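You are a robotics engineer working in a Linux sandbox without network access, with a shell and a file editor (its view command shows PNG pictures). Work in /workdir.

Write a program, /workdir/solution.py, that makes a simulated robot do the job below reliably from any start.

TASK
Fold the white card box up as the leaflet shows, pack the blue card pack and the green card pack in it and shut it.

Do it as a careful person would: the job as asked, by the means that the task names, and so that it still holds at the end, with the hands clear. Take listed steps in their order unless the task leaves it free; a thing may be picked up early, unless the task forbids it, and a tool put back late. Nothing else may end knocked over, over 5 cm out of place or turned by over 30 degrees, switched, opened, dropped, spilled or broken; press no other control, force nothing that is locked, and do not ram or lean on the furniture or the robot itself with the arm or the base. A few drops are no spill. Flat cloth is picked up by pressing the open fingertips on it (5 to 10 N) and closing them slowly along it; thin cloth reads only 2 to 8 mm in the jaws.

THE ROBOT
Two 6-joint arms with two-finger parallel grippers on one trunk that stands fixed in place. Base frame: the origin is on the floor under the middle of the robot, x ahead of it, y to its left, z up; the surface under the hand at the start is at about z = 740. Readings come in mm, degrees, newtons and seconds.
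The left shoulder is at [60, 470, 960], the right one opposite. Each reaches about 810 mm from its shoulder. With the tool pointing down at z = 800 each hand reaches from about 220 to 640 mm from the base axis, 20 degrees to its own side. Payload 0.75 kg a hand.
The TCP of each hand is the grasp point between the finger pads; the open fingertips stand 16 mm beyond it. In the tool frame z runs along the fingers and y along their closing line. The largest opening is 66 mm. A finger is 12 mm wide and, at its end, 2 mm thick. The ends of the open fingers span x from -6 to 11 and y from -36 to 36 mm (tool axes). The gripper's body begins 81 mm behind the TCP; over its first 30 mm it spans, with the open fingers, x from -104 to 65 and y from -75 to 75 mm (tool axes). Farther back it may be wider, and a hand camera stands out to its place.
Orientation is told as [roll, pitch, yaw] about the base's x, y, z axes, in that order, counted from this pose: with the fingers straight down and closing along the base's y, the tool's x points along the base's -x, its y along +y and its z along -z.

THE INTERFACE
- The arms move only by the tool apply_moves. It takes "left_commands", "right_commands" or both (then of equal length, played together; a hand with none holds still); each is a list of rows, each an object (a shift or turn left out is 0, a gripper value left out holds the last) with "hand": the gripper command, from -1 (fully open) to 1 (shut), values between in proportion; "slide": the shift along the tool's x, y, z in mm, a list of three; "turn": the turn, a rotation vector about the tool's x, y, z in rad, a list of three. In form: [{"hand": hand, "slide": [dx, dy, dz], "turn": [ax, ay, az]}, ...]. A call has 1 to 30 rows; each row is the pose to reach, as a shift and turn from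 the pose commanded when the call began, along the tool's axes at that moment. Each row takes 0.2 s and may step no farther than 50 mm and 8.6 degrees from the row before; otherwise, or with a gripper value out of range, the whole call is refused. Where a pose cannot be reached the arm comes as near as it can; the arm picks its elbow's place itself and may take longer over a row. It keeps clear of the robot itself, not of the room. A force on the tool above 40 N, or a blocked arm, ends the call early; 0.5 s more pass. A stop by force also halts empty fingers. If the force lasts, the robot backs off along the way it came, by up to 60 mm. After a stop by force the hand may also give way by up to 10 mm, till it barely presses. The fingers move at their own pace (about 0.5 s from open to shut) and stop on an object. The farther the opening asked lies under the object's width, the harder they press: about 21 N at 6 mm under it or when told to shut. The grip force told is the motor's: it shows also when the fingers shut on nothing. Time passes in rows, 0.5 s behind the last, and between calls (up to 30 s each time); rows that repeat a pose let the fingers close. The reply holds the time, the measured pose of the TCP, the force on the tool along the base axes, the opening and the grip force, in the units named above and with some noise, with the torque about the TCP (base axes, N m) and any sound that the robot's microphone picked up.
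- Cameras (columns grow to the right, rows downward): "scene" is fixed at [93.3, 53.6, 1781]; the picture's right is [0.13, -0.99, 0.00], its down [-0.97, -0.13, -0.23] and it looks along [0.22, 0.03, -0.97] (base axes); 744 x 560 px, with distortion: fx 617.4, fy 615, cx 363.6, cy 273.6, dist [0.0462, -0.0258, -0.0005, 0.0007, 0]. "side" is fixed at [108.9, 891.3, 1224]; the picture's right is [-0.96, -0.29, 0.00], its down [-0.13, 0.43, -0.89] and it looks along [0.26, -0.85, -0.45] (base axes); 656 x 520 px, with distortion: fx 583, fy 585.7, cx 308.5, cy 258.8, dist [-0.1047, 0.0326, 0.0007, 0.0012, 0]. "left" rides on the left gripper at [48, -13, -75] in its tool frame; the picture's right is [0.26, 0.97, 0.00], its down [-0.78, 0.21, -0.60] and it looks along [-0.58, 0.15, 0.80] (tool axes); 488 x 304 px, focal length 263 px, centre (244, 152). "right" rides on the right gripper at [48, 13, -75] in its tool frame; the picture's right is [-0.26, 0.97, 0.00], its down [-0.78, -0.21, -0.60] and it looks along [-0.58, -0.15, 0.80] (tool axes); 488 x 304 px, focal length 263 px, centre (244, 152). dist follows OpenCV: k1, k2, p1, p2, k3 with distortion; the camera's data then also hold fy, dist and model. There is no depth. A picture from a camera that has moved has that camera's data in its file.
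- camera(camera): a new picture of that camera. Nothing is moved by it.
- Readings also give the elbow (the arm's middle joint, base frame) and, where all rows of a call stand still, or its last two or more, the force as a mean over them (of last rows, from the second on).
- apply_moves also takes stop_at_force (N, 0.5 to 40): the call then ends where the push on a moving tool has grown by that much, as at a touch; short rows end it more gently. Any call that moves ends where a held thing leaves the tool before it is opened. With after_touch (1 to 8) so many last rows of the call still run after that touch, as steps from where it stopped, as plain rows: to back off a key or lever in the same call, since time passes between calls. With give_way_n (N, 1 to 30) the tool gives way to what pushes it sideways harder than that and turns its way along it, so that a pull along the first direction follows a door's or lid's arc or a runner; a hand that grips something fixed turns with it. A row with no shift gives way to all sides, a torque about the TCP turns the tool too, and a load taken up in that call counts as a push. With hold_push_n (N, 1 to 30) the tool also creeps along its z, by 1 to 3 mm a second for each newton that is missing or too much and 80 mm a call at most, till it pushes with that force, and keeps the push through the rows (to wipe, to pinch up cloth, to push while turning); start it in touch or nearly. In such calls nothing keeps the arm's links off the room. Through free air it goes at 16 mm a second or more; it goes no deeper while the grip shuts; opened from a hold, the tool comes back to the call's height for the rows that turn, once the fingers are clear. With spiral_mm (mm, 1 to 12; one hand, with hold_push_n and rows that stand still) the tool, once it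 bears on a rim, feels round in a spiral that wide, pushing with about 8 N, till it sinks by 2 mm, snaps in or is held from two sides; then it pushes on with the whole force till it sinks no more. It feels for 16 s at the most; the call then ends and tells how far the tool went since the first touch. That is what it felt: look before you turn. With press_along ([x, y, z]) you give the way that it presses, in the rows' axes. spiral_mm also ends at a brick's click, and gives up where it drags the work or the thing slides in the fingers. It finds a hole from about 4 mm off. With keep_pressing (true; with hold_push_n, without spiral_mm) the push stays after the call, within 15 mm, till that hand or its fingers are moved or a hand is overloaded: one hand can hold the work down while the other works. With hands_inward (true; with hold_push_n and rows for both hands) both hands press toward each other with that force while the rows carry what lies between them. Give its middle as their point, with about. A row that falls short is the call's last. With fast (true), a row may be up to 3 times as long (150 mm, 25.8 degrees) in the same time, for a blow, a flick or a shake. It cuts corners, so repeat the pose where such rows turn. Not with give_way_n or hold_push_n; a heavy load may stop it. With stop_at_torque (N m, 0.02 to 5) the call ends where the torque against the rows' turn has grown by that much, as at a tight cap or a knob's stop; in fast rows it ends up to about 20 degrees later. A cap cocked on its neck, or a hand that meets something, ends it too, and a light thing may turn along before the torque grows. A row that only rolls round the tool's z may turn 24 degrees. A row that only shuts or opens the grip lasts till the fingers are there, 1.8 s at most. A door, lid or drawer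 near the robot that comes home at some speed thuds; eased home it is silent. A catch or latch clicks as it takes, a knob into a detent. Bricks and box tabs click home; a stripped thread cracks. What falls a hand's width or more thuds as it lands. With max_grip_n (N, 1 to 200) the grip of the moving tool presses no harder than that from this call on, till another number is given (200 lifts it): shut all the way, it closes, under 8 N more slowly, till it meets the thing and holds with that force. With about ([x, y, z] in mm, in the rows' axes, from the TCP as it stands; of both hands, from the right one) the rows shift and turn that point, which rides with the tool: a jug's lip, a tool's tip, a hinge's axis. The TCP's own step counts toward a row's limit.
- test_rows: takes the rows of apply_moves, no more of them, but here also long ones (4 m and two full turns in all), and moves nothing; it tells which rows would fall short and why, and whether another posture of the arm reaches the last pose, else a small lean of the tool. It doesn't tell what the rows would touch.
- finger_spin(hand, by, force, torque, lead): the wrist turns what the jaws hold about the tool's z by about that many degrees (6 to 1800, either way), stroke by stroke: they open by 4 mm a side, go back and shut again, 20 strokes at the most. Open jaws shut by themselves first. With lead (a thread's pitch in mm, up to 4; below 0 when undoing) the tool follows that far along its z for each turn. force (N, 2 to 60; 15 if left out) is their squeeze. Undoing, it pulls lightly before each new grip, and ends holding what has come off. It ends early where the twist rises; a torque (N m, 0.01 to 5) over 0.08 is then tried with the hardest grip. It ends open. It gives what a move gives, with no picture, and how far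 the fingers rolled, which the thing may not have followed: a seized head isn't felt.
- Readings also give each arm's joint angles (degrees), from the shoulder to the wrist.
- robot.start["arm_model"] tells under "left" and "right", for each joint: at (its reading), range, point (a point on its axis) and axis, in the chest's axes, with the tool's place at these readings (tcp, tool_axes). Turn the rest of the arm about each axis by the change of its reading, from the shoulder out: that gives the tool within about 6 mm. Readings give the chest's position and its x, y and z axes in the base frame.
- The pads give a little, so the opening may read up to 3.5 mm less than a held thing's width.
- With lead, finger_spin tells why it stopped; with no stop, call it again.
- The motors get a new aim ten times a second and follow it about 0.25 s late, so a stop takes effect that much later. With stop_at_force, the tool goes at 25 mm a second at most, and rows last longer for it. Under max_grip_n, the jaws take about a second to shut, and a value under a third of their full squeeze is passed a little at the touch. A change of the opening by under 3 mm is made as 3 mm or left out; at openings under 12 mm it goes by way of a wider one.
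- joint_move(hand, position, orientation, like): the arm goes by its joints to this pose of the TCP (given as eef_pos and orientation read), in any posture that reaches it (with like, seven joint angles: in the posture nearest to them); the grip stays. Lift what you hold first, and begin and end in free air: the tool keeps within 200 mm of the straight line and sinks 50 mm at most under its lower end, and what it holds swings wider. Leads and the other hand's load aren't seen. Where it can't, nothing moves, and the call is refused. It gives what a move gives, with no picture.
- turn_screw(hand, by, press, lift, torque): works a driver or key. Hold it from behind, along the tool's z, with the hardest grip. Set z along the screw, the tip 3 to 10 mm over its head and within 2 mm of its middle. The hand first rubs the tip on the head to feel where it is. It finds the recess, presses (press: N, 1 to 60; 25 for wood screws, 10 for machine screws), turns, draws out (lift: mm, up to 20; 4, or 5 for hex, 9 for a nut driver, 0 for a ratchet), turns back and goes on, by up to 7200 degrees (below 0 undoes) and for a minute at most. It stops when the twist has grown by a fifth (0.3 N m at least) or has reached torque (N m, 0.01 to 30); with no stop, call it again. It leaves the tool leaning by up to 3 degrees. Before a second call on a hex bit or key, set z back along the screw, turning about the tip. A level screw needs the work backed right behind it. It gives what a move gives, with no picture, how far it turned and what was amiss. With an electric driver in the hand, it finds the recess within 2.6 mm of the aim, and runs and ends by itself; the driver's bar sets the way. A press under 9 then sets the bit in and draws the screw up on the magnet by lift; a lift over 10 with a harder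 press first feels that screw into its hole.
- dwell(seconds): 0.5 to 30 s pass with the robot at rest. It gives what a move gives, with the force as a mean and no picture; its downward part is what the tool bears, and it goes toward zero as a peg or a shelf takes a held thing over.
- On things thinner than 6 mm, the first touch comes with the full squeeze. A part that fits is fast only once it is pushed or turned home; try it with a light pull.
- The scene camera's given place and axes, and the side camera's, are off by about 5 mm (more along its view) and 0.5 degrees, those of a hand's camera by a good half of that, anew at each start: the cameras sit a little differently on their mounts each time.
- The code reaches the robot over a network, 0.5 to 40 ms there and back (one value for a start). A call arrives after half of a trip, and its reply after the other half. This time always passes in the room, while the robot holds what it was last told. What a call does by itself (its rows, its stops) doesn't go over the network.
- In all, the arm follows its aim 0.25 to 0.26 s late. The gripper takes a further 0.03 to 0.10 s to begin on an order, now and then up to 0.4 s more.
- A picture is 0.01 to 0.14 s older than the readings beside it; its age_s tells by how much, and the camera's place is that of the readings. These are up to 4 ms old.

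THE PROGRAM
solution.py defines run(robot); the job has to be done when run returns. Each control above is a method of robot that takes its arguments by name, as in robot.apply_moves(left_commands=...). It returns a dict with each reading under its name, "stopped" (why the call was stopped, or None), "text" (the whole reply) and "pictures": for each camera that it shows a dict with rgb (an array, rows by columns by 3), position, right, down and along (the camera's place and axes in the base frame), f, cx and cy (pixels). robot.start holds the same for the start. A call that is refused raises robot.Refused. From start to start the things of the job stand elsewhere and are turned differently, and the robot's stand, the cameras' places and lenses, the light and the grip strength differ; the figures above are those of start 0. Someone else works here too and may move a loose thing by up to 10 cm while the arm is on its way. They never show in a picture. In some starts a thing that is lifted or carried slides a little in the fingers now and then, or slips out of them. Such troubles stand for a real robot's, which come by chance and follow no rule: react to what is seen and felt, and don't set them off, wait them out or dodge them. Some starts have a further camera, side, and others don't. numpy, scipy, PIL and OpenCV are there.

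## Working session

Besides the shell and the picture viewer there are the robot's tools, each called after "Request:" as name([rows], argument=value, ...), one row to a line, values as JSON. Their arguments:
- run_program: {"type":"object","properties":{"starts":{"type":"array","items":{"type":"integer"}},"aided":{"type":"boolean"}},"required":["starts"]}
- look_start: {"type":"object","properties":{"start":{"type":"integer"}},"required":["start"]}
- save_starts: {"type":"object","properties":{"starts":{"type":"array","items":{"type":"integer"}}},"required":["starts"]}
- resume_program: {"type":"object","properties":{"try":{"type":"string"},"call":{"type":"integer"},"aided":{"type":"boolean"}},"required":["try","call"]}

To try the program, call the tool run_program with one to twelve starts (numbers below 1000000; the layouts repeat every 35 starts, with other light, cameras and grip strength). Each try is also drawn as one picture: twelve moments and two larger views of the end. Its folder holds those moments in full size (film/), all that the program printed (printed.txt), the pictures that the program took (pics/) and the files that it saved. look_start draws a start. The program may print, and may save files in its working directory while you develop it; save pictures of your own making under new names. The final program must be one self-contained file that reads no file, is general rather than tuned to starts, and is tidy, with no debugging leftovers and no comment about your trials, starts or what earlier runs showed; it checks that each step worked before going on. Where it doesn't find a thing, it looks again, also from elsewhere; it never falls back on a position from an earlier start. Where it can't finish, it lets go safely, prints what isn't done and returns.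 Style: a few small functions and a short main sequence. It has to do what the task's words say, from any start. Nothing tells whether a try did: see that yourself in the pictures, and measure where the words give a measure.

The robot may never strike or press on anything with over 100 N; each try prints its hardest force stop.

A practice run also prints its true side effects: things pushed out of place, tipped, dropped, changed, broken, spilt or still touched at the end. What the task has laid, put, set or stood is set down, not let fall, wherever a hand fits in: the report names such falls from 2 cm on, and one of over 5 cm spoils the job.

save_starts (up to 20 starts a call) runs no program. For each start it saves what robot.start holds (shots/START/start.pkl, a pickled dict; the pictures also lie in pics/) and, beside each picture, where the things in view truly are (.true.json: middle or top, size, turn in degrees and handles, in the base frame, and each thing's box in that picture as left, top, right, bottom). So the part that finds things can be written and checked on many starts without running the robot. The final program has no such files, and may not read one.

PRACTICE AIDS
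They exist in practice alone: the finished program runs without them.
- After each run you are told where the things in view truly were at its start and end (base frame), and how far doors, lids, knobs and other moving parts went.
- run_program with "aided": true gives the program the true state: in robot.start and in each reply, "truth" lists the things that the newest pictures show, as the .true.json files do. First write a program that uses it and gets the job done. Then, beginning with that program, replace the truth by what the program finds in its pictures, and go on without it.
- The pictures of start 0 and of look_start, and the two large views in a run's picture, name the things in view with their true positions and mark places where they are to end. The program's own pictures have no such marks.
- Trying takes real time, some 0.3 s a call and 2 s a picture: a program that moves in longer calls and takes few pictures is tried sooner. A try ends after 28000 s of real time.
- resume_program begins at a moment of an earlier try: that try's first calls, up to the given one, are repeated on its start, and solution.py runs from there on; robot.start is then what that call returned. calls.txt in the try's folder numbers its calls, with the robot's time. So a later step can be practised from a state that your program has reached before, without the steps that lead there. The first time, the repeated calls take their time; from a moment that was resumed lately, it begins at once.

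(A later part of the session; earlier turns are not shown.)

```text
truly, at the start (base frame, mm): white card box middle [323.0, 218.0, 741.0], turned 28.0 degrees; blue card pack middle [406.0, -138.0, 748.0], turned 37.0 degrees; white card box inside top [322.0, 220.0, 743.0], turned 28.0 degrees; green card pack middle [423.0, 516.0, 748.0], turned 63.0 degrees; white card box left front ear middle [268.0, 75.0, 741.0], turned to -0.0 degrees (shut 90.0, open 0.0); white card box right lid wing middle [318.0, 448.0, 741.0], turned to 0.0 degrees (shut 90.0, open 0.0); white card box right back ear middle [378.0, 361.0, 741.0], turned to 0.0 degrees (shut 90.0, open 0.0); white card box lid middle [228.0, 396.0, 741.0], turned to -0.0 degrees (shut 90.0, open 0.0); white card box back wall middle [274.0, 309.0, 741.0], turned to -0.0 degrees (shut 90.0, open 0.0); white card box inner wall middle [402.0, 70.0, 741.0], turned to -0.0 degrees (shut 90.0, open 0.0); white card box wall top middle [387.0, 99.0, 741.0], turned to -0.0 degrees (shut 90.0, open 0.0); white card box front wall middle [372.0, 127.0, 741.0], turned to -0.0 degrees (shut 90.0, open 0.0); white card box left side middle [221.0, 164.0, 741.0], turned to -0.0 degrees (shut 90.0, open 0.0); white card box right side middle [425.0, 273.0, 741.0], turned to -0.0 degrees (shut 90.0, open 0.0); white card box lid flap middle [184.0, 478.0, 741.0], turned to 0.0 degrees (shut 90.0, open 0.0); white card box left lid wing middle [135.0, 350.0, 741.0], turned to 0.0 degrees (shut 90.0, open 0.0)
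truly, at the end (base frame, mm): white card box middle [358.0, -10.0, 741.0], turned 0.0 degrees; blue card pack middle [392.0, -1.0, 751.0], turned 91.0 degrees; white card box inside top [358.0, -9.0, 743.0], turned 0.0 degrees; green card pack middle [326.0, -1.0, 751.0], turned 90.0 degrees; corner carton middle [660.0, -355.0, 762.0], turned -94.0 degrees; wax tin middle [660.0, -250.0, 767.0], turned -79.0 degrees; leaflet middle [641.0, 235.0, 873.0], turned -88.0 degrees; white card box wall top middle [359.0, -81.0, 799.0], turned to 94.0 degrees (shut 90.0, open 0.0); chalk tub middle [740.0, 630.0, 777.0], turned -96.0 degrees; white card box front wall middle [359.0, -85.0, 771.0], turned to 89.5 degrees (shut 90.0, open 0.0); white card box right front ear middle [416.0, -81.0, 771.0], turned to 89.6 degrees (shut 90.0, open 0.0); paste tub middle [760.0, -350.0, 777.0], turned -82.0 degrees; white card box inner wall middle [359.0, -77.0, 770.0], turned to 85.3 degrees (shut 90.0, open 0.0); white card box lid flap middle [359.0, -73.0, 776.0], turned to 88.1 degrees (shut 90.0, open 0.0); white card box left front ear middle [302.0, -82.0, 771.0], turned to 89.6 degrees (shut 90.0, open 0.0)
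truly, parts that move: white card box left front ear turns from 90 (shut) to 0 (open) degrees: -0 at the start, -10.2 to 172 on the way, 89.6 at the end; white card box right lid wing turns from 90 (shut) to 0 (open) degrees: 0 at the start, 0 to 153 on the way, 91.1 at the end; white card box right back ear turns from 90 (shut) to 0 (open) degrees: 0 at the start, -7.2 to 172 on the way, 92.4 at the end; white card box lid turns from 90 (shut) to 0 (open) degrees: -0 at the start, -2.2 to 91.1 on the way, 91.1 at the end; white card box back wall turns from 90 (shut) to 0 (open) degrees: -0 at the start, -0.1 to 90.5 on the way, 88.9 at the end; white card box inner wall turns from 90 (shut) to 0 (open) degrees: -0 at the start, -0.1 to 107.3 on the way, 85.3 at the end; white card box wall top turns from 90 (shut) to 0 (open) degrees: -0 at the start, -0.1 to 94.1 on the way, 94 at the end; white card box front wall turns from 90 (shut) to 0 (open) degrees: -0 at the start, -0 to 90.6 on the way, 89.5 at the end

start 143: the program ran to its end; ended at 1073 s after 410 calls; force stops 0; side effects: none; picture: runs/064_start143/film.png
truly, at the start (base frame, mm): white card box middle [330.0, 62.0, 741.0], turned -21.0 degrees; blue card pack middle [366.0, -269.0, 748.0], turned -15.0 degrees; white card box inside top [331.0, 64.0, 743.0], turned -21.0 degrees; green card pack middle [300.0, 396.0, 748.0], turned -115.0 degrees; white card box right front ear middle [401.0, -73.0, 741.0], turned to -0.0 degrees (shut 90.0, open 0.0); white card box wall top middle [281.0, -64.0, 741.0], turned to -0.0 degrees (shut 90.0, open 0.0); white card box inner wall middle [269.0, -94.0, 741.0], turned to -0.0 degrees (shut 90.0, open 0.0); white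 card box front wall middle [293.0, -34.0, 741.0], turned to -0.0 degrees (shut 90.0, open 0.0); white card box right side middle [438.0, 20.0, 741.0], turned to -0.0 degrees (shut 90.0, open 0.0); white card box lid middle [403.0, 250.0, 741.0], turned to -0.0 degrees (shut 90.0, open 0.0); white card box back wall middle [368.0, 159.0, 741.0], turned to -0.0 degrees (shut 90.0, open 0.0); white card box left lid wing middle [308.0, 291.0, 741.0], turned to 0.0 degrees (shut 90.0, open 0.0); white card box left back ear middle [259.0, 198.0, 741.0], turned to 0.0 degrees (shut 90.0, open 0.0); white card box left front ear middle [186.0, 11.0, 741.0], turned to -0.0 degrees (shut 90.0, open 0.0); white card box lid flap middle [437.0, 337.0, 741.0], turned to 0.0 degrees (shut 90.0, open 0.0); white card box right lid wing middle [501.0, 215.0, 741.0], turned to 0.0 degrees (shut 90.0, open 0.0)
truly, at the end (base frame, mm): white card box middle [364.0, -16.0, 741.0], turned 0.0 degrees; green card pack middle [331.0, -8.0, 751.0], turned -90.0 degrees; corner carton middle [710.0, -455.0, 762.0], turned -94.0 degrees; wax tin middle [710.0, -350.0, 767.0], turned -79.0 degrees; white card box wall top middle [364.0, -87.0, 800.0], turned to 89.9 degrees (shut 90.0, open 0.0); white card box front wall middle [364.0, -91.0, 771.0], turned to 89.5 degrees (shut 90.0, open 0.0); white card box inner wall middle [364.0, -84.0, 771.0], turned to 89.4 degrees (shut 90.0, open 0.0); white card box lid flap middle [364.0, -79.0, 775.0], turned to 87.8 degrees (shut 90.0, open 0.0); staple carton middle [710.0, -240.0, 762.0], turned -103.0 degrees
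truly, parts that move: white card box right front ear turns from 90 (shut) to 0 (open) degrees: -0 at the start, -7.8 to 168.5 on the way, 89.6 at the end; white card box wall top turns from 90 (shut) to 0 (open) degrees: -0 at the start, -0.1 to 90 on the way, 89.9 at the end; white card box inner wall turns from 90 (shut) to 0 (open) degrees: -0 at the start, -0.1 to 111.7 on the way, 89.4 at the end; white card box front wall turns from 90 (shut) to 0 (open) degrees: -0 at the start, -0 to 90.6 on the way, 89.5 at the end; white card box right side turns from 90 (shut) to 0 (open) degrees: -0 at the start, -0 to 138.5 on the way, 89.3 at the end; white card box lid turns from 90 (shut) to 0 (open) degrees: -0 at the start, -2.2 to 91.9 on the way, 91.9 at the end; white card box back wall turns from 90 (shut) to 0 (open) degrees: -0 at the start, -0.1 to 90.5 on the way, 88.2 at the end; white card box left lid wing turns from 90 (shut) to 0 (open) degrees: 0 at the start, 0 to 150.5 on the way, 89.5 at the end

start 145: the program ran to its end; ended at 1071 s after 419 calls; force stops 0; side effects: none; picture: runs/064_start145/film.png
truly, at the start (base frame, mm): white card box middle [358.0, 17.0, 741.0], turned -22.0 degrees; blue card pack middle [316.0, -328.0, 748.0], turned -8.0 degrees; white card box inside top [358.0, 19.0, 743.0], turned -22.0 degrees; green card pack middle [297.0, 454.0, 748.0], turned 164.0 degrees; white card box inner wall middle [294.0, -138.0, 741.0], turned to -0.0 degrees (shut 90.0, open 0.0); white card box wall top middle [306.0, -109.0, 741.0], turned to -0.0 degrees (shut 90.0, open 0.0); white card box front wall middle [319.0, -79.0, 741.0], turned to -0.0 degrees (shut 90.0, open 0.0); white card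 box lid flap middle [469.0, 290.0, 741.0], turned to 0.0 degrees (shut 90.0, open 0.0); white card box lid middle [434.0, 203.0, 741.0], turned to -0.0 degrees (shut 90.0, open 0.0); white card box right front ear middle [427.0, -119.0, 741.0], turned to -0.0 degrees (shut 90.0, open 0.0); white card box left lid wing middle [339.0, 246.0, 741.0], turned to 0.0 degrees (shut 90.0, open 0.0); white card box right lid wing middle [531.0, 167.0, 741.0], turned to 0.0 degrees (shut 90.0, open 0.0); white card box left front ear middle [213.0, -32.0, 741.0], turned to -0.0 degrees (shut 90.0, open 0.0); white card box back wall middle [397.0, 113.0, 741.0], turned to -0.0 degrees (shut 90.0, open 0.0); white card box right side middle [465.0, -27.0, 741.0], turned to -0.0 degrees (shut 90.0, open 0.0); leaflet middle [687.0, 164.0, 873.0], turned -100.0 degrees
truly, at the end (base frame, mm): green card pack middle [336.0, -12.0, 751.0], turned 91.0 degrees; corner carton middle [660.0, -455.0, 762.0], turned -94.0 degrees; wax tin middle [660.0, -350.0, 767.0], turned -79.0 degrees; chalk tub middle [740.0, 530.0, 777.0], turned -96.0 degrees; staple carton middle [660.0, -240.0, 762.0], turned -103.0 degrees; white card box wall top middle [367.0, -88.0, 799.0], turned to 93.2 degrees (shut 90.0, open 0.0); paste tub middle [760.0, -450.0, 777.0], turned -82.0 degrees; white card box front wall middle [367.0, -92.0, 771.0], turned to 89.5 degrees (shut 90.0, open 0.0); white card box inner wall middle [367.0, -84.0, 771.0], turned to 86.1 degrees (shut 90.0, open 0.0); white card box lid flap middle [367.0, -80.0, 775.0], turned to 87.9 degrees (shut 90.0, open 0.0); eyelet carton middle [760.0, -340.0, 762.0], turned -88.0 degrees
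truly, parts that move: white card box inner wall turns from 90 (shut) to 0 (open) degrees: -0 at the start, -0 to 109.5 on the way, 86.1 at the end; white card box wall top turns from 90 (shut) to 0 (open) degrees: -0 at the start, -0.1 to 96.5 on the way, 93.2 at the end; white card box front wall turns from 90 (shut) to 0 (open) degrees: -0 at the start, -0 to 90.6 on the way, 89.5 at the end; white card box lid flap turns from 90 (shut) to 0 (open) degrees: 0 at the start, 0 to 120.4 on the way, 87.9 at the end; white card box lid turns from 90 (shut) to 0 (open) degrees: -0 at the start, -2.1 to 91.7 on the way, 91.7 at the end; white card box right front ear turns from 90 (shut) to 0 (open) degrees: -0 at the start, -7.2 to 167.2 on the way, 89.6 at the end; white card box left lid wing turns from 90 (shut) to 0 (open) degrees: 0 at the start, 0 to 149.1 on the way, 88.7 at the end; white card box right lid wing turns from 90 (shut) to 0 (open) degrees: 0 at the start, 0 to 152.6 on the way, 90.9 at the end

start 147: the program ran to its end; ended at 1312 s after 511 calls; force stops 0; side effects: none; picture: runs/064_start147/film.png
truly, at the start (base frame, mm): white card box middle [408.0, 55.0, 741.0], turned 17.0 degrees; blue card pack middle [289.0, -299.0, 748.0], turned -179.0 degrees; white card box inside top [408.0, 57.0, 743.0], turned 17.0 degrees; green card pack middle [373.0, 500.0, 748.0], turned -140.0 degrees; white card box left front ear middle [328.0, -75.0, 741.0], turned to -0.0 degrees (shut 90.0, open 0.0); white card box front wall middle [439.0, -43.0, 741.0], turned to -0.0 degrees (shut 90.0, open 0.0); white card box left side middle [298.0, 21.0, 741.0], turned to -0.0 degrees (shut 90.0, open 0.0); white card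 box wall top middle [449.0, -74.0, 741.0], turned to -0.0 degrees (shut 90.0, open 0.0); white card box inner wall middle [458.0, -105.0, 741.0], turned to -0.0 degrees (shut 90.0, open 0.0); white card box lid flap middle [321.0, 337.0, 741.0], turned to 0.0 degrees (shut 90.0, open 0.0); white card box right lid wing middle [447.0, 281.0, 741.0], turned to 0.0 degrees (shut 90.0, open 0.0); white card box lid middle [349.0, 247.0, 741.0], turned to -0.0 degrees (shut 90.0, open 0.0); white card box back wall middle [378.0, 154.0, 741.0], turned to -0.0 degrees (shut 90.0, open 0.0); white card box left lid wing middle [249.0, 220.0, 741.0], turned to 0.0 degrees (shut 90.0, open 0.0); white card box left back ear middle [269.0, 117.0, 741.0], turned to 0.0 degrees (shut 90.0, open 0.0); white card box right back ear middle [489.0, 185.0, 741.0], turned to 0.0 degrees (shut 90.0, open 0.0)
truly, at the end (base frame, mm): white card box middle [359.0, -7.0, 741.0], turned 0.0 degrees; blue card pack middle [398.0, -5.0, 751.0], turned -90.0 degrees; white card box inside top [359.0, -5.0, 743.0], turned 0.0 degrees; green card pack middle [327.0, 0.0, 751.0], turned 90.0 degrees; white card box lid flap middle [357.0, 287.0, 750.0], turned to 19.6 degrees (shut 90.0, open 0.0); white card box right lid wing middle [440.0, 199.0, 764.0], turned to 88.9 degrees (shut 90.0, open 0.0); white card box lid middle [357.0, 195.0, 742.0], turned to -1.2 degrees (shut 90.0, open 0.0); white card box left lid wing middle [275.0, 197.0, 764.0], turned to 89.6 degrees (shut 90.0, open 0.0); corner carton middle [710.0, -405.0, 762.0], turned -94.0 degrees; wax tin middle [710.0, -300.0, 767.0], turned -79.0 degrees; white card box wall top middle [360.0, -78.0, 799.0], turned to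 94.0 degrees (shut 90.0, open 0.0); white card box front wall middle [360.0, -81.0, 771.0], turned to 89.5 degrees (shut 90.0, open 0.0); white card box inner wall middle [360.0, -74.0, 770.0], turned to 85.3 degrees (shut 90.0, open 0.0); chalk tub middle [790.0, 580.0, 777.0], turned -96.0 degrees
truly, parts that move: white card box left front ear turns from 90 (shut) to 0 (open) degrees: -0 at the start, -5.2 to 172 on the way, 89.6 at the end; white card box front wall turns from 90 (shut) to 0 (open) degrees: -0 at the start, -0 to 90.7 on the way, 89.5 at the end; white card box left side turns from 90 (shut) to 0 (open) degrees: -0 at the start, -0 to 137.3 on the way, 89.7 at the end; white card box wall top turns from 90 (shut) to 0 (open) degrees: -0 at the start, -0.1 to 96.6 on the way, 94 at the end; white card box inner wall turns from 90 (shut) to 0 (open) degrees: -0 at the start, -0.1 to 110.1 on the way, 85.3 at the end; white card box lid flap turns from 90 (shut) to 0 (open) degrees: 0 at the start, 0 to 101.9 on the way, 19.6 at the end; white card box right lid wing turns from 90 (shut) to 0 (open) degrees: 0 at the start, 0 to 149.4 on the way, 88.9 at the end; white card box lid turns from 90 (shut) to 0 (open) degrees: -0 at the start, -3.5 to 13.9 on the way, -1.2 at the end

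start 148: the program ran to its end; ended at 1062 s after 387 calls; force stops 0; side effects: none; picture: runs/064_start148/film.png
truly, at the start (base frame, mm): white card box middle [358.0, 118.0, 741.0], turned 33.0 degrees; blue card pack middle [438.0, -292.0, 748.0], turned 20.0 degrees; white card box inside top [357.0, 119.0, 743.0], turned 33.0 degrees; green card pack middle [542.0, 470.0, 748.0], turned 50.0 degrees; white card box left front ear middle [314.0, -29.0, 741.0], turned to -0.0 degrees (shut 90.0, open 0.0); white card box wall top middle [431.0, 4.0, 741.0], turned to -0.0 degrees (shut 90.0, open 0.0); white card box front wall middle [413.0, 31.0, 741.0], turned to -0.0 degrees (shut 90.0, open 0.0); white card box inner wall middle [448.0, -23.0, 741.0], turned to -0.0 degrees (shut 90.0, open 0.0); white card box right lid wing middle [335.0, 346.0, 741.0], turned to 0.0 degrees (shut 90.0, open 0.0); white card box right back ear middle [401.0, 265.0, 741.0], turned to 0.0 degrees (shut 90.0, open 0.0); white card box left side middle [260.0, 56.0, 741.0], turned to -0.0 degrees (shut 90.0, open 0.0); white card box lid middle [249.0, 287.0, 741.0], turned to -0.0 degrees (shut 90.0, open 0.0); white card box back wall middle [302.0, 205.0, 741.0], turned to -0.0 degrees (shut 90.0, open 0.0); white card box right side middle [455.0, 180.0, 741.0], turned to -0.0 degrees (shut 90.0, open 0.0); white card box right front ear middle [509.0, 96.0, 741.0], turned to -0.0 degrees (shut 90.0, open 0.0); white card box lid flap middle [199.0, 366.0, 741.0], turned to -0.0 degrees (shut 90.0, open 0.0)
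truly, at the end (base frame, mm): white card box middle [354.0, -14.0, 741.0], turned 0.0 degrees; blue card pack middle [393.0, -9.0, 751.0], turned 90.0 degrees; white card box inside top [354.0, -12.0, 743.0], turned 0.0 degrees; green card pack middle [323.0, -6.0, 751.0], turned -90.0 degrees; corner carton middle [660.0, -405.0, 762.0], turned -94.0 degrees; wax tin middle [660.0, -300.0, 767.0], turned -79.0 degrees; chalk tub middle [740.0, 580.0, 777.0], turned -96.0 degrees; white card box wall top middle [354.0, -85.0, 799.0], turned to 93.9 degrees (shut 90.0, open 0.0); white card box front wall middle [354.0, -89.0, 771.0], turned to 89.5 degrees (shut 90.0, open 0.0); paste tub middle [760.0, -400.0, 777.0], turned -82.0 degrees; white card box right front ear middle [412.0, -85.0, 771.0], turned to 89.6 degrees (shut 90.0, open 0.0); white card box inner wall middle [354.0, -81.0, 770.0], turned to 85.4 degrees (shut 90.0, open 0.0); white card box lid flap middle [354.0, -77.0, 773.0], turned to 87.1 degrees (shut 90.0, open 0.0); white card box left front ear middle [297.0, -85.0, 771.0], turned to 89.6 degrees (shut 90.0, open 0.0); staple carton middle [660.0, -190.0, 762.0], turned -103.0 degrees
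truly, parts that move: white card box left front ear turns from 90 (shut) to 0 (open) degrees: -0 at the start, -6.3 to 172 on the way, 89.6 at the end; white card box wall top turns from 90 (shut) to 0 (open) degrees: -0 at the start, -0.1 to 96.4 on the way, 93.9 at the end; white card box front wall turns from 90 (shut) to 0 (open) degrees: -0 at the start, -0 to 90.7 on the way, 89.5 at the end; white card box inner wall turns from 90 (shut) to 0 (open) degrees: -0 at the start, -0 to 110.6 on the way, 85.4 at the end; white card box right lid wing turns from 90 (shut) to 0 (open) degrees: 0 at the start, 0 to 151.1 on the way, 89.9 at the end; white card box right back ear turns from 90 (shut) to 0 (open) degrees: 0 at the start, -3.3 to 172 on the way, 91.7 at the end; white card box left side turns from 90 (shut) to 0 (open) degrees: -0 at the start, -0 to 137.8 on the way, 89.7 at the end; white card box lid turns from 90 (shut) to 0 (open) degrees: -0 at the start, -2.2 to 92.2 on the way, 92.2 at the end

start 150: the program ran to its end; ended at 1049 s after 403 calls; force stops 0; side effects: none; picture: runs/064_start150/film.png
truly, at the start (base frame, mm): white card box middle [325.0, 65.0, 741.0], turned -7.0 degrees; blue card pack middle [506.0, -212.0, 748.0], turned 19.0 degrees; white card box inside top [325.0, 67.0, 743.0], turned -7.0 degrees; green card pack middle [441.0, 472.0, 748.0], turned 21.0 degrees; white card box lid middle [350.0, 265.0, 741.0], turned to -0.0 degrees (shut 90.0, open 0.0); white card box lid flap middle [362.0, 358.0, 741.0], turned to 0.0 degrees (shut 90.0, open 0.0); white card box left lid wing middle [248.0, 281.0, 741.0], turned to 0.0 degrees (shut 90.0, open 0.0); white card box right lid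 wing middle [454.0, 256.0, 741.0], turned to 0.0 degrees (shut 90.0, open 0.0); white card box back wall middle [338.0, 168.0, 741.0], turned to -0.0 degrees (shut 90.0, open 0.0); white card box wall top middle [308.0, -69.0, 741.0], turned to -0.0 degrees (shut 90.0, open 0.0); white card box front wall middle [312.0, -37.0, 741.0], turned to -0.0 degrees (shut 90.0, open 0.0); white card box inner wall middle [305.0, -101.0, 741.0], turned to -0.0 degrees (shut 90.0, open 0.0); white card box right front ear middle [427.0, -48.0, 741.0], turned to -0.0 degrees (shut 90.0, open 0.0); white card box left back ear middle [223.0, 179.0, 741.0], turned to 0.0 degrees (shut 90.0, open 0.0); white card box right back ear middle [452.0, 151.0, 741.0], turned to 0.0 degrees (shut 90.0, open 0.0); white card box left front ear middle [198.0, -20.0, 741.0], turned to -0.0 degrees (shut 90.0, open 0.0)
truly, at the end (base frame, mm): green card pack middle [319.0, -9.0, 751.0], turned -90.0 degrees; corner carton middle [710.0, -405.0, 762.0], turned -94.0 degrees; white card box wall top middle [351.0, -88.0, 799.0], turned to 93.9 degrees (shut 90.0, open 0.0); wax tin middle [710.0, -300.0, 767.0], turned -79.0 degrees; white card box front wall middle [351.0, -91.0, 771.0], turned to 89.5 degrees (shut 90.0, open 0.0); white card box inner wall middle [351.0, -84.0, 770.0], turned to 85.3 degrees (shut 90.0, open 0.0); white card box lid flap middle [351.0, -79.0, 773.0], turned to 87.1 degrees (shut 90.0, open 0.0); chalk tub middle [790.0, 580.0, 777.0], turned -96.0 degrees
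truly, parts that move: white card box lid turns from 90 (shut) to 0 (open) degrees: -0 at the start, -2.2 to 91.8 on the way, 91.8 at the end; white card box lid flap turns from 90 (shut) to 0 (open) degrees: 0 at the start, 0 to 116.3 on the way, 87.1 at the end; white card box left lid wing turns from 90 (shut) to 0 (open) degrees: 0 at the start, 0 to 150.8 on the way, 89.7 at the end; white card box right lid wing turns from 90 (shut) to 0 (open) degrees: 0 at the start, 0 to 150.5 on the way, 89.6 at the end; white card box back wall turns from 90 (shut) to 0 (open) degrees: -0 at the start, -1.1 to 90.5 on the way, 88.5 at the end; white card box wall top turns from 90 (shut) to 0 (open) degrees: -0 at the start, -0.1 to 96.4 on the way, 93.9 at the end; white card box front wall turns from 90 (shut) to 0 (open) degrees: -0 at the start, -0 to 90.6 on the way, 89.5 at the end; white card box inner wall turns from 90 (shut) to 0 (open) degrees: -0 at the start, -0 to 109.5 on the way, 85.3 at the end
```

```bash
cd /workdir && ls && wc -l src/*.py && dev/log.sh 147 'flap|under|lifted|held|over|observe|RETRY|FAIL|!!' | head -120
```

```text
__pycache__
dev
old
pics
runs
shots
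solution.py
src
start0
tmp
  254 src/a_core.py
  291 src/b_vision.py
  143 src/b_zbox.py
  108 src/c_setup.py
  291 src/d_fold.py
  153 src/e_lid.py
   92 src/f_pack.py
   75 src/g_main.py
 1407 total
===== runs/064_start147
41 [407.5 58. 17.4] err[ 0. -0.5 0.2]
47 [407.5 58. 17.4] err[ 0. -0.5 0.2]
53 [336.1 -3.1 4.2] err[0.6 0.4 0.2]
59 [325.2 -7.6 1.4] err[ 0.7 -0.1 0.4]
65 [321.5 -9.5 0.2] err[ 1. -1. 0.2]
81 held R[-62.9 -1.7 34.9] e[ 4. -1.7 0.9] F[7 2 3] w66 | box[322 -17 741] 0 t0 SF=138 eFF=-7 eFB=-7
86 [322.1 -13.2 -0.2] err[ 0.5 0.3 -0.2] SF:83
93 [349.1 -11.2 21.5] err[1.5 0.3 0.5]
99 [353.5 -10.5 24.4] err[ 1. -1. -0.6]
115 held R[-67. 1.3 33.5] e[-0. 1.3 -0.5] F[-5 -4 6] w66 | box[362 -21 741] 27 t0 SF=82 SN=137 eNF=-5 eNB=-5
120 [362.6 -16.9 27.3] err[1. 0.6 0.3] SN:81
127 [364.8 -16.1 7.4] err[ 0.2 -0.6 0.4]
133 [359.5 -12.6 2.4] err[-1. -0.1 0.4]
152 [360.5 -12.1 2.4] err[-0. -0.6 0.4] SF:74 SN:68 eFB:87 eNB:90
172 [361.5 -13.1 2.4] err[-0. -0.6 0.4] eFF:86/87 eNF:90/90
180 lifted L[73.4 10.3 77.2] e[ 0.6 0.3 -1.3] F[ 4 -4 -2] w2 | box[357 -19 773] 3 t14 SF=90 SN=82 eFF=87 eNF=89 eFB=87 eNB=90
182 under R[ 53.5 -184.3 7.3] e[-1.5 -2.3 -1.7] F[-2 -2 1] w24 L[84.9 13.3 25.7] e[-1.5 3.3 -6.3] F[-2 3 16] w2 | box[359 -15 742] 2 t0 F=9 rim=5 in=4
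193 [360.5 -12.8 2.1] err[-0. 0.7 0.1] SF:84 SN:83 F:48/51 rim:29/22
 !! call 210 ['heard: click, click']
218 [361. -14.8 1.9] err[0.5 0.7 0.9] SF:91 SN:90 eFF:96/90 F:86/90 rim:93/92 in:87/88
218 [361. -15.6 1.8] err[ 0.5 -0. 0.8] eFF:90/90
238 [361. -16.6 1.8] err[ 0.5 -1. 0.8]
243 lifted R[ 72.8 -10.4 79.1] e[ 0. -0.4 0.6] F[ 4 4 -2] w2 | box[357 -19 773] 1 t14 eFF=90 eFB=92 eNB=95 F=90 rim=94 in=85
245 under L[ 20.4 306.3 7.5] e[ 0.4 1.3 -1.5] F[-2 1 2] w24 R[ 86.4 -13.4 27.9] e[-0. -3.4 -4.1] F[-1 -2 16] w2 | box[361 -23 742] 2 t0 B=4 lid=4
246 over L[ 19.5 255.1 132.5] e[-0.5 -0. -1.1] F[-1 1 -3] w24 | B=27 lid=14 flap=3
247 over L[ 20.9 127.6 214.7] e[ 0.9 0.4 -1. ] F[-3 2 0] w24 | B=67 lid=12
248 over L[ 22. 62.3 220.4] e[ 2. -0.1 -0. ] F[-3 2 0] w24 | B=85
253 [360.1 -19.4 2. ] err[-0.5 0.1 -0. ] B:30
260 laid L[-32.8 195.6 3.6] e[-2.8 1.6 -2.4] F[ 1 -1 4] w24 | box[359 -22 741] 2 t0 flap=1
264 [358.1 -19.5 2. ] err[-0.5 -1. -0. ] B:0
272 [ 336.5 -188.8 -0.9] err[-1. -0.2 -0.1]
277 beside L[16.9 -1.3 4.8] e[ 0.6 -1.3 0.7] F[10 -3 0] w66 R[-117.7 -30.8 3.4] e[-0.7 -0.8 -0.1] F[ 1 -1 24] w30 | box[ 338 -192 744] -1 t2 SN=90 B=2
278 pry 0 L[14.5 1.4 5.1] e[-1.8 1.4 0.1] F[18 -2 -1] w66 | box[ 340 -191 744] 0 t2
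279 pry 21 L[12.1 1.2 22.1] e[-0.9 1.2 -0.4] F[16 -1 -2] w66 | wF=20
280 pry 52 L[-2.9 1.1 43.9] e[-0.3 1.1 0.3] F[12 -2 4] w66 | wF=51
282 pried | wF=26
289 held L[-62.7 1.3 24.1] e[-0.5 1.3 -1.4] F[4 0 2] w66 | wF=149
295 [ 340. -187. 0.9] err[0.4 1.5 0.1] wF:90
304 [ 361.6 -192.6 -6.5] err[1.1 0.9 0.7]
309 beside L[16.9 2.3 4.9] e[0.7 2.3 0.8] F[-7 4 8] w66 R[-116.2 31.6 3.3] e[ 0.8 1.6 -0.2] F[-6 -6 24] w30 | box[ 362 -195 745] -7 t3 wF=89
310 pry 0 L[13.2 1.1 5. ] e[-3.1 1.1 0.1] F[-18 6 5] w66 | 
311 pry 21 L[11. 0.4 17.9] e[-2. 0.4 -4.6] F[-14 2 -3] w66 | wN=15
312 pry 52 L[-19.7 -8.7 43.1] e[-17.1 -8.7 -0.5] F[-4 0 -2] w66 | wN=71
314 pried | wN=39
321 held L[-66.2 -2. 23.9] e[-4.1 -2. -1.6] F[-3 1 4] w66 | B=4 wN=151
327 [ 359.6 -190.3 -7.9] err[-1. 0.2 0.1] wN:91
332 lifted R[73.1 -9.4 78.2] e[ 0.2 0.6 -0.4] F[ 3 2 -1] w2 | box[ 354 -196 767] -8 t13 B=8
334 under L[ 23.3 310.9 6.5] e[ 3.3 5.9 -2.5] F[-2 4 2] w24 R[ 93.5 -17.9 35.2] e[ 7.1 -7.9 3.2] F[-3 -5 25] w2 | box[ 364 -202 743] -7 t1 B=5 lid=-2 wN=90
337 held L[ 19.8 305.7 6. ] e[-0.2 0.7 -3. ] F[-2 2 0] w24 | box[ 363 -209 749] -7 t6 flap=15
338 flap L[ 19.9 298.4 19.8] e[-0.1 1.5 -4.2] F[ 2 5 -2] w24 | flap=33
339 flap L[ 16.6 272.5 33.3] e[-3.4 -3.7 -2.6] F[ 1 3 -3] w24 | flap=72
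340 flap L[ 17.2 253.1 35.4] e[-2.8 -4.9 1.1] F[-3 4 2] w24 | flap=100
345 [ 363.2 -205.7 -6.5] err[ 0.6 -0.2 0.4] flap:59
353 [359.5 -11. -0.5] err[-0.1 -1.5 0.5]
361 gripped R[ 484.3 -334.8 2.2] e[ 0.3 2.2 -1.8] F[1 0 1] w55 | box[360 -13 741] -1 t0 flap=59
369 [361.4 -11.7 -0.6] err[-0.1 -2.2 0.4]
369 [361.4 -11.4 -0.6] err[-0.1 -1.9 0.4]
380 gripped L[483.5 484.4 4.7] e[0.5 0.4 0.7] F[-1 0 1] w55 | box[362 -13 741] -1 t0
383 set L[328.6 -1.3 8. ] e[-1.9 1.8 1.3] F[-2 4 10] w55 | 
388 [357.7 -12.1 -0.6] err[-0.8 -2.6 0.4]
388 [357.7 -12.1 -0.6] err[-0.8 -2.6 0.4]
391 side taken R[ 84.7 -11.7 31.2] e[-1.7 -1.7 -0.8] F[-2 -2 2] w2 | box[357 -12 741] -1 t0
393 lifted R[ 73.5 -12.5 72.7] e[ 0.6 -2.5 -5.9] F[ 4 5 -4] w4 | box[347 -11 779] -3 t2 B=-8 lid=-4 flap=11
395 under L[ 20.1 256.4 9.5] e[ 0.1 -0.6 0.5] F[-2 1 2] w24 R[ 85.3 -11.1 31.8] e[-1.1 -1.1 -0.2] F[-1 -2 18] w2 | box[357 -13 741] 0 t0 B=2 lid=-2 flap=23
399 over L[ 18.8 220.2 101.9] e[-1.2 1.9 -0.8] F[ 0 0 -2] w24 | 
400 over L[ 20.1 118.3 173.5] e[ 0.1 -0.6 5.1] F[-2 1 0] w24 | 
401 over L[ 18.9 70.2 173.9] e[-1.1 2. 1.1] F[-2 2 1] w24 | 
402 spun L[ 0. 82.7 98.7] e[ 0. -0.6 -0.1] F[ 1 -1 1] w21 | 
403 lid L[-4.8 59.9 72.2] e[-4.8 -2.1 -1.2] F[-2 2 1] w60 R[ -3.1 -75.1 28.9] e[-3.1 3.9 0.9] F[-2 -2 2] w66 | 
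405 lid over L[-6.3 51.6 61.6] e[-6.3 -3. -2.1] F[-2 2 1] w60 | 
406 right up R[ 19.8 -77.5 136.4] e[-0.2 -1.1 -0.4] F[-2 -2 0] w40 L[-3. 55.9 58.9] e[-3. 1.3 -4.8] F[-3 2 0] w60 | 
407 tuck R[ 21.7 -74. 107.1] e[1.7 0.2 0.9] F[1 1 1] w40 L[-1.1 57.2 59. ] e[-1.1 2.2 -5.4] F[-1 0 0] w60 | 
408 tuck R[ 16.3 -62.9 100. ] e[-3.7 2.3 1.2] F[-2 -2 1] w40 L[-3.6 53.3 60.4] e[-3.6 -1.7 -4. ] F[ 1 -1 -1] w60 | 
409 tuck R[ 11.9 -47.1 98.7] e[-8.1 6.2 2.9] F[-2 -2 1] w40 L[-6.1 51.3 60.7] e[-6.1 -3.7 -3.7] F[ 0 0 -1] w60 | 
410 tuck R[ 14.1 -51.4 87.8] e[-5.9 8.4 3.1] F[0 0 1] w40 L[-8.7 49.1 54.8] e[-8.7 -2.6 -2.9] F[-2 2 1] w60 | 
411 tuck R[ 14. -56. 74.] e[-6. 7.9 3.9] F[0 1 1] w40 L[-8.6 47.2 47.4] e[-8.6 -2.5 -3.9] F[-2 2 2] w60 | 
412 released R[ 20.8 -83.4 114.4] e[ 0.6 0.4 -0.7] F[ 0 0 -2] w40 | 
413 down R[ 20.1 -48. 64.1] e[ 0.1 -2.2 -2.3] F[0 0 1] w40 | 
414 press R[ 20.5 -47.5 64.2] e[ 0.5 -1.7 -2.3] F[0 0 1] w40 | 
416 pressed R[ 20.5 -47.5 64.1] e[ 0.5 -1.7 -2.4] F[1 1 1] w40 | 
419 [357.4 -10.2 0.2] err[-0.1 -1.6 0.2] B:0 flap:18/23
RETRY None ['back', 'lid']
423 lifted R[ 72.3 -11.1 73.3] e[-0.6 -1.1 -5.3] F[ 4 5 -4] w4 | box[346 -11 777] -2 t3 B=-8 flap=9
425 under L[ 19.9 256.3 9.5] e[-0.1 -0.7 0.5] F[-2 0 2] w24 R[ 88.4 -10.6 34.2] e[ 2. -0.6 2.2] F[ 0 0 20] w2 | box[360 -15 741] 1 t0 B=2 flap=20
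429 over L[ 20.5 218.9 101.6] e[ 0.5 0.6 -1.1] F[ 0 0 -2] w24 | 
430 over L[ 18.6 119.3 167.6] e[-1.4 0.4 -0.8] F[ 0 1 -1] w24 | 
431 over L[ 18.3 69.2 172.7] e[-1.7 1. -0.1] F[-3 2 1] w24 | 
435 lid over L[-6.3 51.2 62.1] e[-6.3 -3.4 -1.6] F[-2 2 1] w59 | box[359 -10 741] 0 t0
449 [358.6 -7.4 0.6] err[ 0.1 -0.8 0.6]
RETRY None ['back', 'lid']
453 lifted R[ 73.7 -13. 72.9] e[ 0.9 -3. -5.7] F[ 5 5 -4] w4 | box[348 -10 778] -2 t2 B=-8 flap=10
455 under L[ 18.2 256.6 9.6] e[-1.8 -0.4 0.6] F[-1 0 2] w24 R[ 87. -11.4 33.5] e[ 0.6 -1.4 1.5] F[-1 -2 19] w2 | box[360 -12 741] 1 t0 B=2 flap=20
459 over L[ 19.1 219.8 100.2] e[-0.9 1.5 -2.5] F[ 0 0 -2] w24 | 
460 over L[ 20. 117.8 170.9] e[ 0. -1. 2.5] F[-1 1 -1] w24 | 
461 over L[ 16.2 68.8 170.1] e[-3.8 0.5 -2.7] F[-2 2 0] w24 | 
462 spun L[-0.2 83.8 98.9] e[-0.2 0.5 0.2] F[0 0 1] w21 | 
463 lid L[-5.3 58.8 71.5] e[-5.3 -3.2 -1.9] F[-2 2 1] w59 R[ -2. -77.5 27.8] e[-2. 1.5 -0.2] F[-2 -2 1] w66 | box[359 -10 741] 1 t0
465 lid over L[-5.7 51. 62.4] e[-5.7 -3.6 -1.4] F[-2 2 1] w59 | 
466 right up R[ 19.7 -75.6 138.2] e[-0.3 0.8 1.3] F[-3 -1 0] w40 L[-1.1 54.1 60.8] e[-1.1 -0.5 -2.9] F[0 0 1] w59 | 
467 tuck R[ 20. -73.1 107. ] e[-0. 1.1 0.8] F[0 0 1] w40 L[-1. 55.2 59.8] e[-1. 0.2 -4.6] F[ 1 -1 -1] w59 | 
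468 tuck R[ 17.8 -62.4 101.1] e[-2.2 2.9 2.3] F[-2 -2 1] w40 L[-3.2 53.1 60.4] e[-3.2 -1.9 -4.1] F[ 2 -2 -1] w59 | 
469 tuck R[ 12.6 -46.2 98.8] e[-7.4 7.2 3. ] F[-2 -2 1] w40 L[-5.6 51.7 60.6] e[-5.6 -3.4 -3.9] F[ 0 0 -1] w59 | 
470 tuck R[ 13.1 -51.9 86.9] e[-6.9 7.9 2.2] F[1 1 1] w40 L[-9.2 48.5 53.7] e[-9.2 -3.2 -4. ] F[-2 2 1] w59 | 
471 tuck R[ 12.9 -56. 72.6] e[-7.1 7.8 2.6] F[1 1 1] w40 L[-9.8 46.9 46.9] e[-9.8 -2.8 -4.4] F[-2 2 2] w59 | 
472 released R[ 21. -84.3 113.5] e[ 1.2 -0.4 -1.5] F[-1 0 -2] w40 | 
473 down R[ 20.5 -45. 66.5] e[0.5 0.8 0.1] F[0 0 1] w40 | 
474 press R[ 20.3 -46.6 63.9] e[ 0.3 -0.8 -2.6] F[0 0 1] w40 | 
476 pressed R[ 20.3 -46.6 63.8] e[ 0.3 -0.8 -2.7] F[0 0 1] w40 | 
479 [358.6 -7.4 0.6] err[ 0.1 -0.8 -0.4]
RETRY None ['back', 'lid']
483 lifted R[ 73.7 -14.2 72.6] e[ 0.9 -4.2 -6. ] F[ 5 4 -4] w4 | box[347 -8 782] -2 t2 B=-9 flap=12
485 under L[ 19.4 256.2 9. ] e[-0.6 -0.8 0. ] F[-2 0 2] w24 R[ 86.8 -12.1 29.5] e[ 0.4 -2.1 -2.5] F[-1 -2 16] w2 | box[360 -10 741] 1 t0 B=1 flap=20
489 over L[ 18.2 219.1 103.4] e[-1.8 0.8 0.7] F[ 0 0 -2] w24 | 
490 over L[ 17.2 120.3 167.4] e[-2.8 1.4 -1. ] F[-1 0 -1] w24 | 
491 over L[ 18.5 68.4 172.8] e[-1.5 0.2 0. ] F[-2 2 1] w24 | 
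492 spun L[ 0.3 83.2 99.6] e[ 0.3 -0. 0.9] F[1 0 1] w21 | 
493 lid L[-6.1 58.5 72.6] e[-6.1 -3.4 -0.8] F[-2 2 1] w59 R[ -0.8 -74.5 29.1] e[-0.8 4.5 1.1] F[-1 -1 1] w66 | box[359 -7 741] 0 t0
495 lid over L[-6.9 51.8 63.6] e[-6.9 -2.8 -0.2] F[-2 2 1] w59 | 
496 right up R[ 18.6 -77.5 135.3] e[-1.4 -1.1 -1.6] F[-2 -2 0] w40 L[-3.2 55.8 61.4] e[-3.2 1.2 -2.3] F[-2 1 2] w59 | 
```

```bash
cd /workdir && cat src/e_lid.py src/g_main.py
```

```text
# ---------------------------------------------------------------- the lid

def carry(rig, box, place):
    """Take the tray by a side wall and draw it over the table."""
    grip = take_side(rig, box, rig.right)
    rig.move({rig.right: [on_table(*stop) @ grip for stop in np.linspace(box.place, place, 4)]}, 70, rest=2)
    rig.settle(rig.right, within=3)
    let_go(rig, rig.right)


def on_lid(box, arm, tilt, back, lid, radius, flap=None):
    """Fingertips on the outside of the lid, or else of its flap, for these angles of the creases."""
    spot = np.array([0, radius, -5])
    if flap is not None:
        spot = (0, 138, 0) + rotation("x", flap) @ (0, radius, -3)
    spot = rotation("x", back) @ ((0, 58, 0) + rotation("x", lid) @ spot)
    return box.frame @ tool(*(spot + (20, 74.1, CARD / 2)), facing(arm), tilt)


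def raise_back(rig, box, edge):
    """Push the back wall upright, with the left fingers under the lid, which ends at edge."""
    left = rig.left
    for way in ((12, 30), (50, 70), (87,)):
        rig.move({left: [on_lid(box, left, 58, back, 10, edge - 150 - back / 12) for back in way]}, 70, rest=2)
        show(rig, 'over', left, frame=box.frame)


def fold_back(rig, box):
    left, right = rig.arms
    bring_box(rig, box, HOME, carry)
    get_under(rig, box, left, 20, 319)
    raise_back(rig, box, 319)
    rig.move({left: [box.frame @ tool(20, y, z, -90, 55) for y, z in ((220, 170), (350, 110))]}, 200)
    let_go(rig, right)


def lay_lid_open(rig, box):
    """Lay the lid back on the table, where its wings can be folded."""
    left, right = rig.arms
    take_side(rig, box, right)
    way = [box.frame @ tool(*rotation("x", back) @ (-30, 120, 6) + (0, 74, 0), -90, 15) for back in (60, 45, 25, 0)]
    travel(rig, {left: box.frame @ tool(-30, 170, 260, -90, 55)}, 260, {left: 24})
    rig.move({left: way}, 80)
    rig.move({}, pushes={left: (0, 0, -8)})
    rig.wait(12)
    show(rig, 'laid', left, frame=box.frame)
    let_go(rig, right)


def fold_wing(rig, box, side):
    left, right = rig.arms
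    bring_box(rig, box, (338, -190, 0) if side > 0 else (360, -190, -7), carry)
    crease = Crease(box, left, 82 * side, 230, 90 - 90 * side, 49, -90, 30)
    hold(rig, box, right, -35 * side, 200, 26, 30)
    pry_up(rig, crease, right)
    lift_off(rig, right)
    hold(rig, box, right, -35 * side, 158, 16, 30)
    fold_over(rig, crease, right, 147)
    lift_off(rig, right)


def fold_flap(rig, box):
    left, right = rig.arms
    get_under(rig, box, left, 20, 319)
    let_go(rig, right)
    hold(rig, box, right, 0, 205, 24, 40)
    show(rig, 'held', left, frame=box.frame)
    for way in ((30, 45), (60, 85), (115,)):
        rig.move({left: [on_lid(box, left, 58, 0, 0, 35, flap) for flap in way]}, 30, pushes={left: (0, -5, 0)})
        show(rig, 'flap', left, frame=box.frame)
    rig.wait(8)
    rig.move({left: on_lid(box, left, 55, 0, 0, 45, 35)}, pushes={left: (0, 0, 0)})


def astride_hinge(box, lid, tilt, opening):
    """The left hand with its upper finger on the lid and its lower one behind the back wall."""
    spot = rotation("x", 90 + lid) @ (0, 48, -CARD / 2) + (0, 74.1, 58 + CARD / 2)
    return box.frame @ tool(*spot, -90, tilt, 90, -opening / 2)


def block_front(rig, box):
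    """Set the right fingers before the front wall, so that the box cannot slide away from the left hand."""
    before, against = [box.frame @ tool(0, y, 28, 90, 56) for y in (-100, -79)]
    travel(rig, {rig.right: before}, widths={rig.right: OPEN})
    rig.move({rig.right: against}, 40)


def swing_flat_lid(rig, box):
    """Raise the back by the lid, then crease the lid over the tray."""
    left, right = rig.arms
    bring_box(rig, box, HOME, carry)
    get_under(rig, box, left, 20, 271)
    let_go(rig, right)
    block_front(rig, box)
    raise_back(rig, box, 271)
    rig.move({left: astride_hinge(box, -3, 58, 20)}, 40, widths={left: 20})
    show(rig, 'spun', left, frame=box.frame)
    rig.move({left: [astride_hinge(box, *stop, 59) for stop in ((5, 56), (25, 50), (45, 45))]}, 25, widths={left: 59},
             pushes={left: (0, -3, -2), right: (0, 3, 0)}, rest=2)
    show(rig, 'lid', left, right, frame=box.frame)


def swing_creased_lid(rig, box):
    """Raise the back by itself: a push on a creased lid would jam its wings on the ears."""
    left, right = rig.arms
    way = [box.frame @ tool(*rotation("x", back) @ (0, 44, -3) + (0, 74.1, 0), -90, 50, 90)
           for back in (35, 55, 75, 90)]
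    block_front(rig, box)
    travel(rig, {left: shifted(way[0], y=150)}, widths={left: 0})
    rig.move({left: way[0]}, 60)
    show(rig, 'behind', left, frame=box.frame)
    rig.move({left: way + [shifted(way[-1], z=20)]}, 25, pushes={left: (0, -2, 0), right: (0, 2, 0)}, rest=2)
    show(rig, 'back up', left, frame=box.frame)
    rig.move({left: astride_hinge(box, 50, 44, 59)}, 20, widths={left: 59}, rest=2)
    show(rig, 'lid', left, right, frame=box.frame)


def tuck_flap(rig, box):
    left, right = rig.arms
    rig.move({left: astride_hinge(box, 62, 41, 59)}, 25, pushes={left: (0, -3, -2)}, rest=2)
    rig.wait(6)
    show(rig, 'lid over', left, frame=box.frame)
    round_flap = [box.frame @ tool(10, -120, z, 90, 52) for z in (45, 135)]
    rig.move({right: round_flap + [on_lid(box, right, 50, 90, 60, 32, 20)]}, 80, widths={right: 40},
             pushes={right: (0, 0, 0), left: (0, 0, -2)})
    show(rig, 'right up', right, left, frame=box.frame)
    for lid, flap, radius, push, weight in ((61, 70, 34, 0, 2), (61, 90, 33, 2, 2), (61, 112, 31, 4, 2),
                                            (70, 107, 22, 4, 5), (78, 102, 18, 4, 5)):
        rig.move({right: on_lid(box, right, 52, 90, lid, radius, flap), left: astride_hinge(box, lid, 41, 59)}, 20,
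                 pushes={right: (0, push, 0), left: (0, -push, -weight)}, rest=2)
        show(rig, 'tuck', right, left, frame=box.frame)
        if right.miss[2] > 8:
            raise Failed("the flap has come down on the front wall")
    rig.move({right: [shifted(right.goal, y=-20, z=4), shifted(right.goal, y=-20, z=45)]}, 50,
             pushes={right: (0, 0, 0), left: (0, 0, -5)})
    show(rig, 'released', right, frame=box.frame)


def shut_lid(rig, box):
    left, right = rig.arms
    angle = box.state["back"] + box.state["lid"]
    if angle < 140:
        (swing_flat_lid if angle < 45 else swing_creased_lid)(rig, box)
        tuck_flap(rig, box)
    rig.move({right: [on_lid(box, right, 45, 90, lid, 120) for lid in (64, 80, 89)]}, 30, rest=2)
    show(rig, 'down', right, frame=box.frame)
    rig.move({}, pushes={right: (0, 0, -2), left: (0, 0, 0)}, rest=4)
    show(rig, 'press', right, frame=box.frame)
    rig.move({left: left.goal @ pose((0, 6, -40))})
    rig.wait(10)
    show(rig, 'pressed', right, frame=box.frame)


# ---------------------------------------------------------------- the job

def both(panel, least, likely):
    return {f"{side} {panel}": (least, likely) for side in SIDES.values()}


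# What is done, how, and for the panels concerned the least and the likely angle that it leaves.
STEPS = [
    ("raise the far side", partial(raise_side, side=1), {"far side": (60, 82)}),
    ("raise the near side", partial(raise_side, side=-1), {"near side": (60, 82)}),
    ("fold the back ears in", partial(fold_ears, end=1), both("side", 50, 71) | both("back ear", 70, 88)),
    ("fold the front ears in", partial(fold_ears, end=-1), both("side", 50, 72) | both("front ear", 70, 88)),
    ("raise the front", raise_front, {"front": (30, 51), "rim": (0, 23)} | both("side", 50, 82)),
    ("roll the front in and lock it", roll_front, {name: (60, TRAY[name]) for name in TRAY} | {"front": (80, 90)}),
    ("square the back ears", square_ears, both("back ear", 80, 92)),
    ("raise the back", fold_back, {"back": (18, 32)}),
    ("lay the lid open", lay_lid_open, {"back": (-10, 3)}),
    ("fold the far wing in", partial(fold_wing, side=1), {"far wing": (70, 90)}),
    ("fold the near wing in", partial(fold_wing, side=-1), {"near wing": (70, 90)}),
    ("fold the flap in", fold_flap, {"flap": (45, 68), "back": (-10, 8)}),
    ("pack the blue pack", partial(stow_pack, colour="blue"), {}),
    ("pack the green pack", partial(stow_pack, colour="green"), {}),
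    ("shut the lid", shut_lid, {"back": (68, 90), "lid": (60, 92), "flap": (-180, 87)}),
]


def release(rig):
    """Set down a pack that is still in a hand, then open both hands and stop pressing."""
    for arm in rig.arms:
        if arm.opening == 0 and arm.width > 40:
            with suppress(Failed):
                rig.move({arm: lowered(arm.goal, 5)}, 25, stop_at_force=15)
    rig.move({}, widths={arm: max(arm.width + 6, 30) if arm.width < 60 else OPEN for arm in rig.arms},
             pushes={arm: (0, 0, 0) for arm in rig.arms}, rest=3, max_grip_n=200)
    lift_off(rig, *rig.arms, height=120)


def do_step(rig, box, action, angles):
    """Do one step and look whether it has worked; try again if it has not."""
    for _ in range(4):
        try:
            if not box.state["flap"]:
                for colour in SLOTS:
                    slide_pack_aside(rig, box, colour)
            action(rig, box)
            trouble = None
        except Failed as reason:
            trouble = reason
            release(rig)
        observe(rig, box, {name: likely for name, (_, likely) in angles.items()})
        wrong = [name for name, (least, _) in angles.items() if box.state[name] < least]
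        if not wrong and not (trouble and not angles):
            if "inner" in angles:
                box.state |= TRAY
                observe(rig, box)
            return
        note('RETRY', trouble, wrong)
    raise Failed(trouble or "not folded far enough: " + ", ".join(wrong))


def run(robot):
    rig, left_to_do = Rig(robot), list(STEPS)
    try:
        box = find_box(rig)
        while left_to_do:
            do_step(rig, box, *left_to_do[0][1:])
            left_to_do.pop(0)
        print("The box is folded, packed and shut.")
    except (Failed, robot.Refused) as reason:
        print(f"Stopped ({reason}). Not done: " + "; ".join(step[0] for step in left_to_do))
        with suppress(Failed, robot.Refused):
            release(rig)
            park(rig)
```

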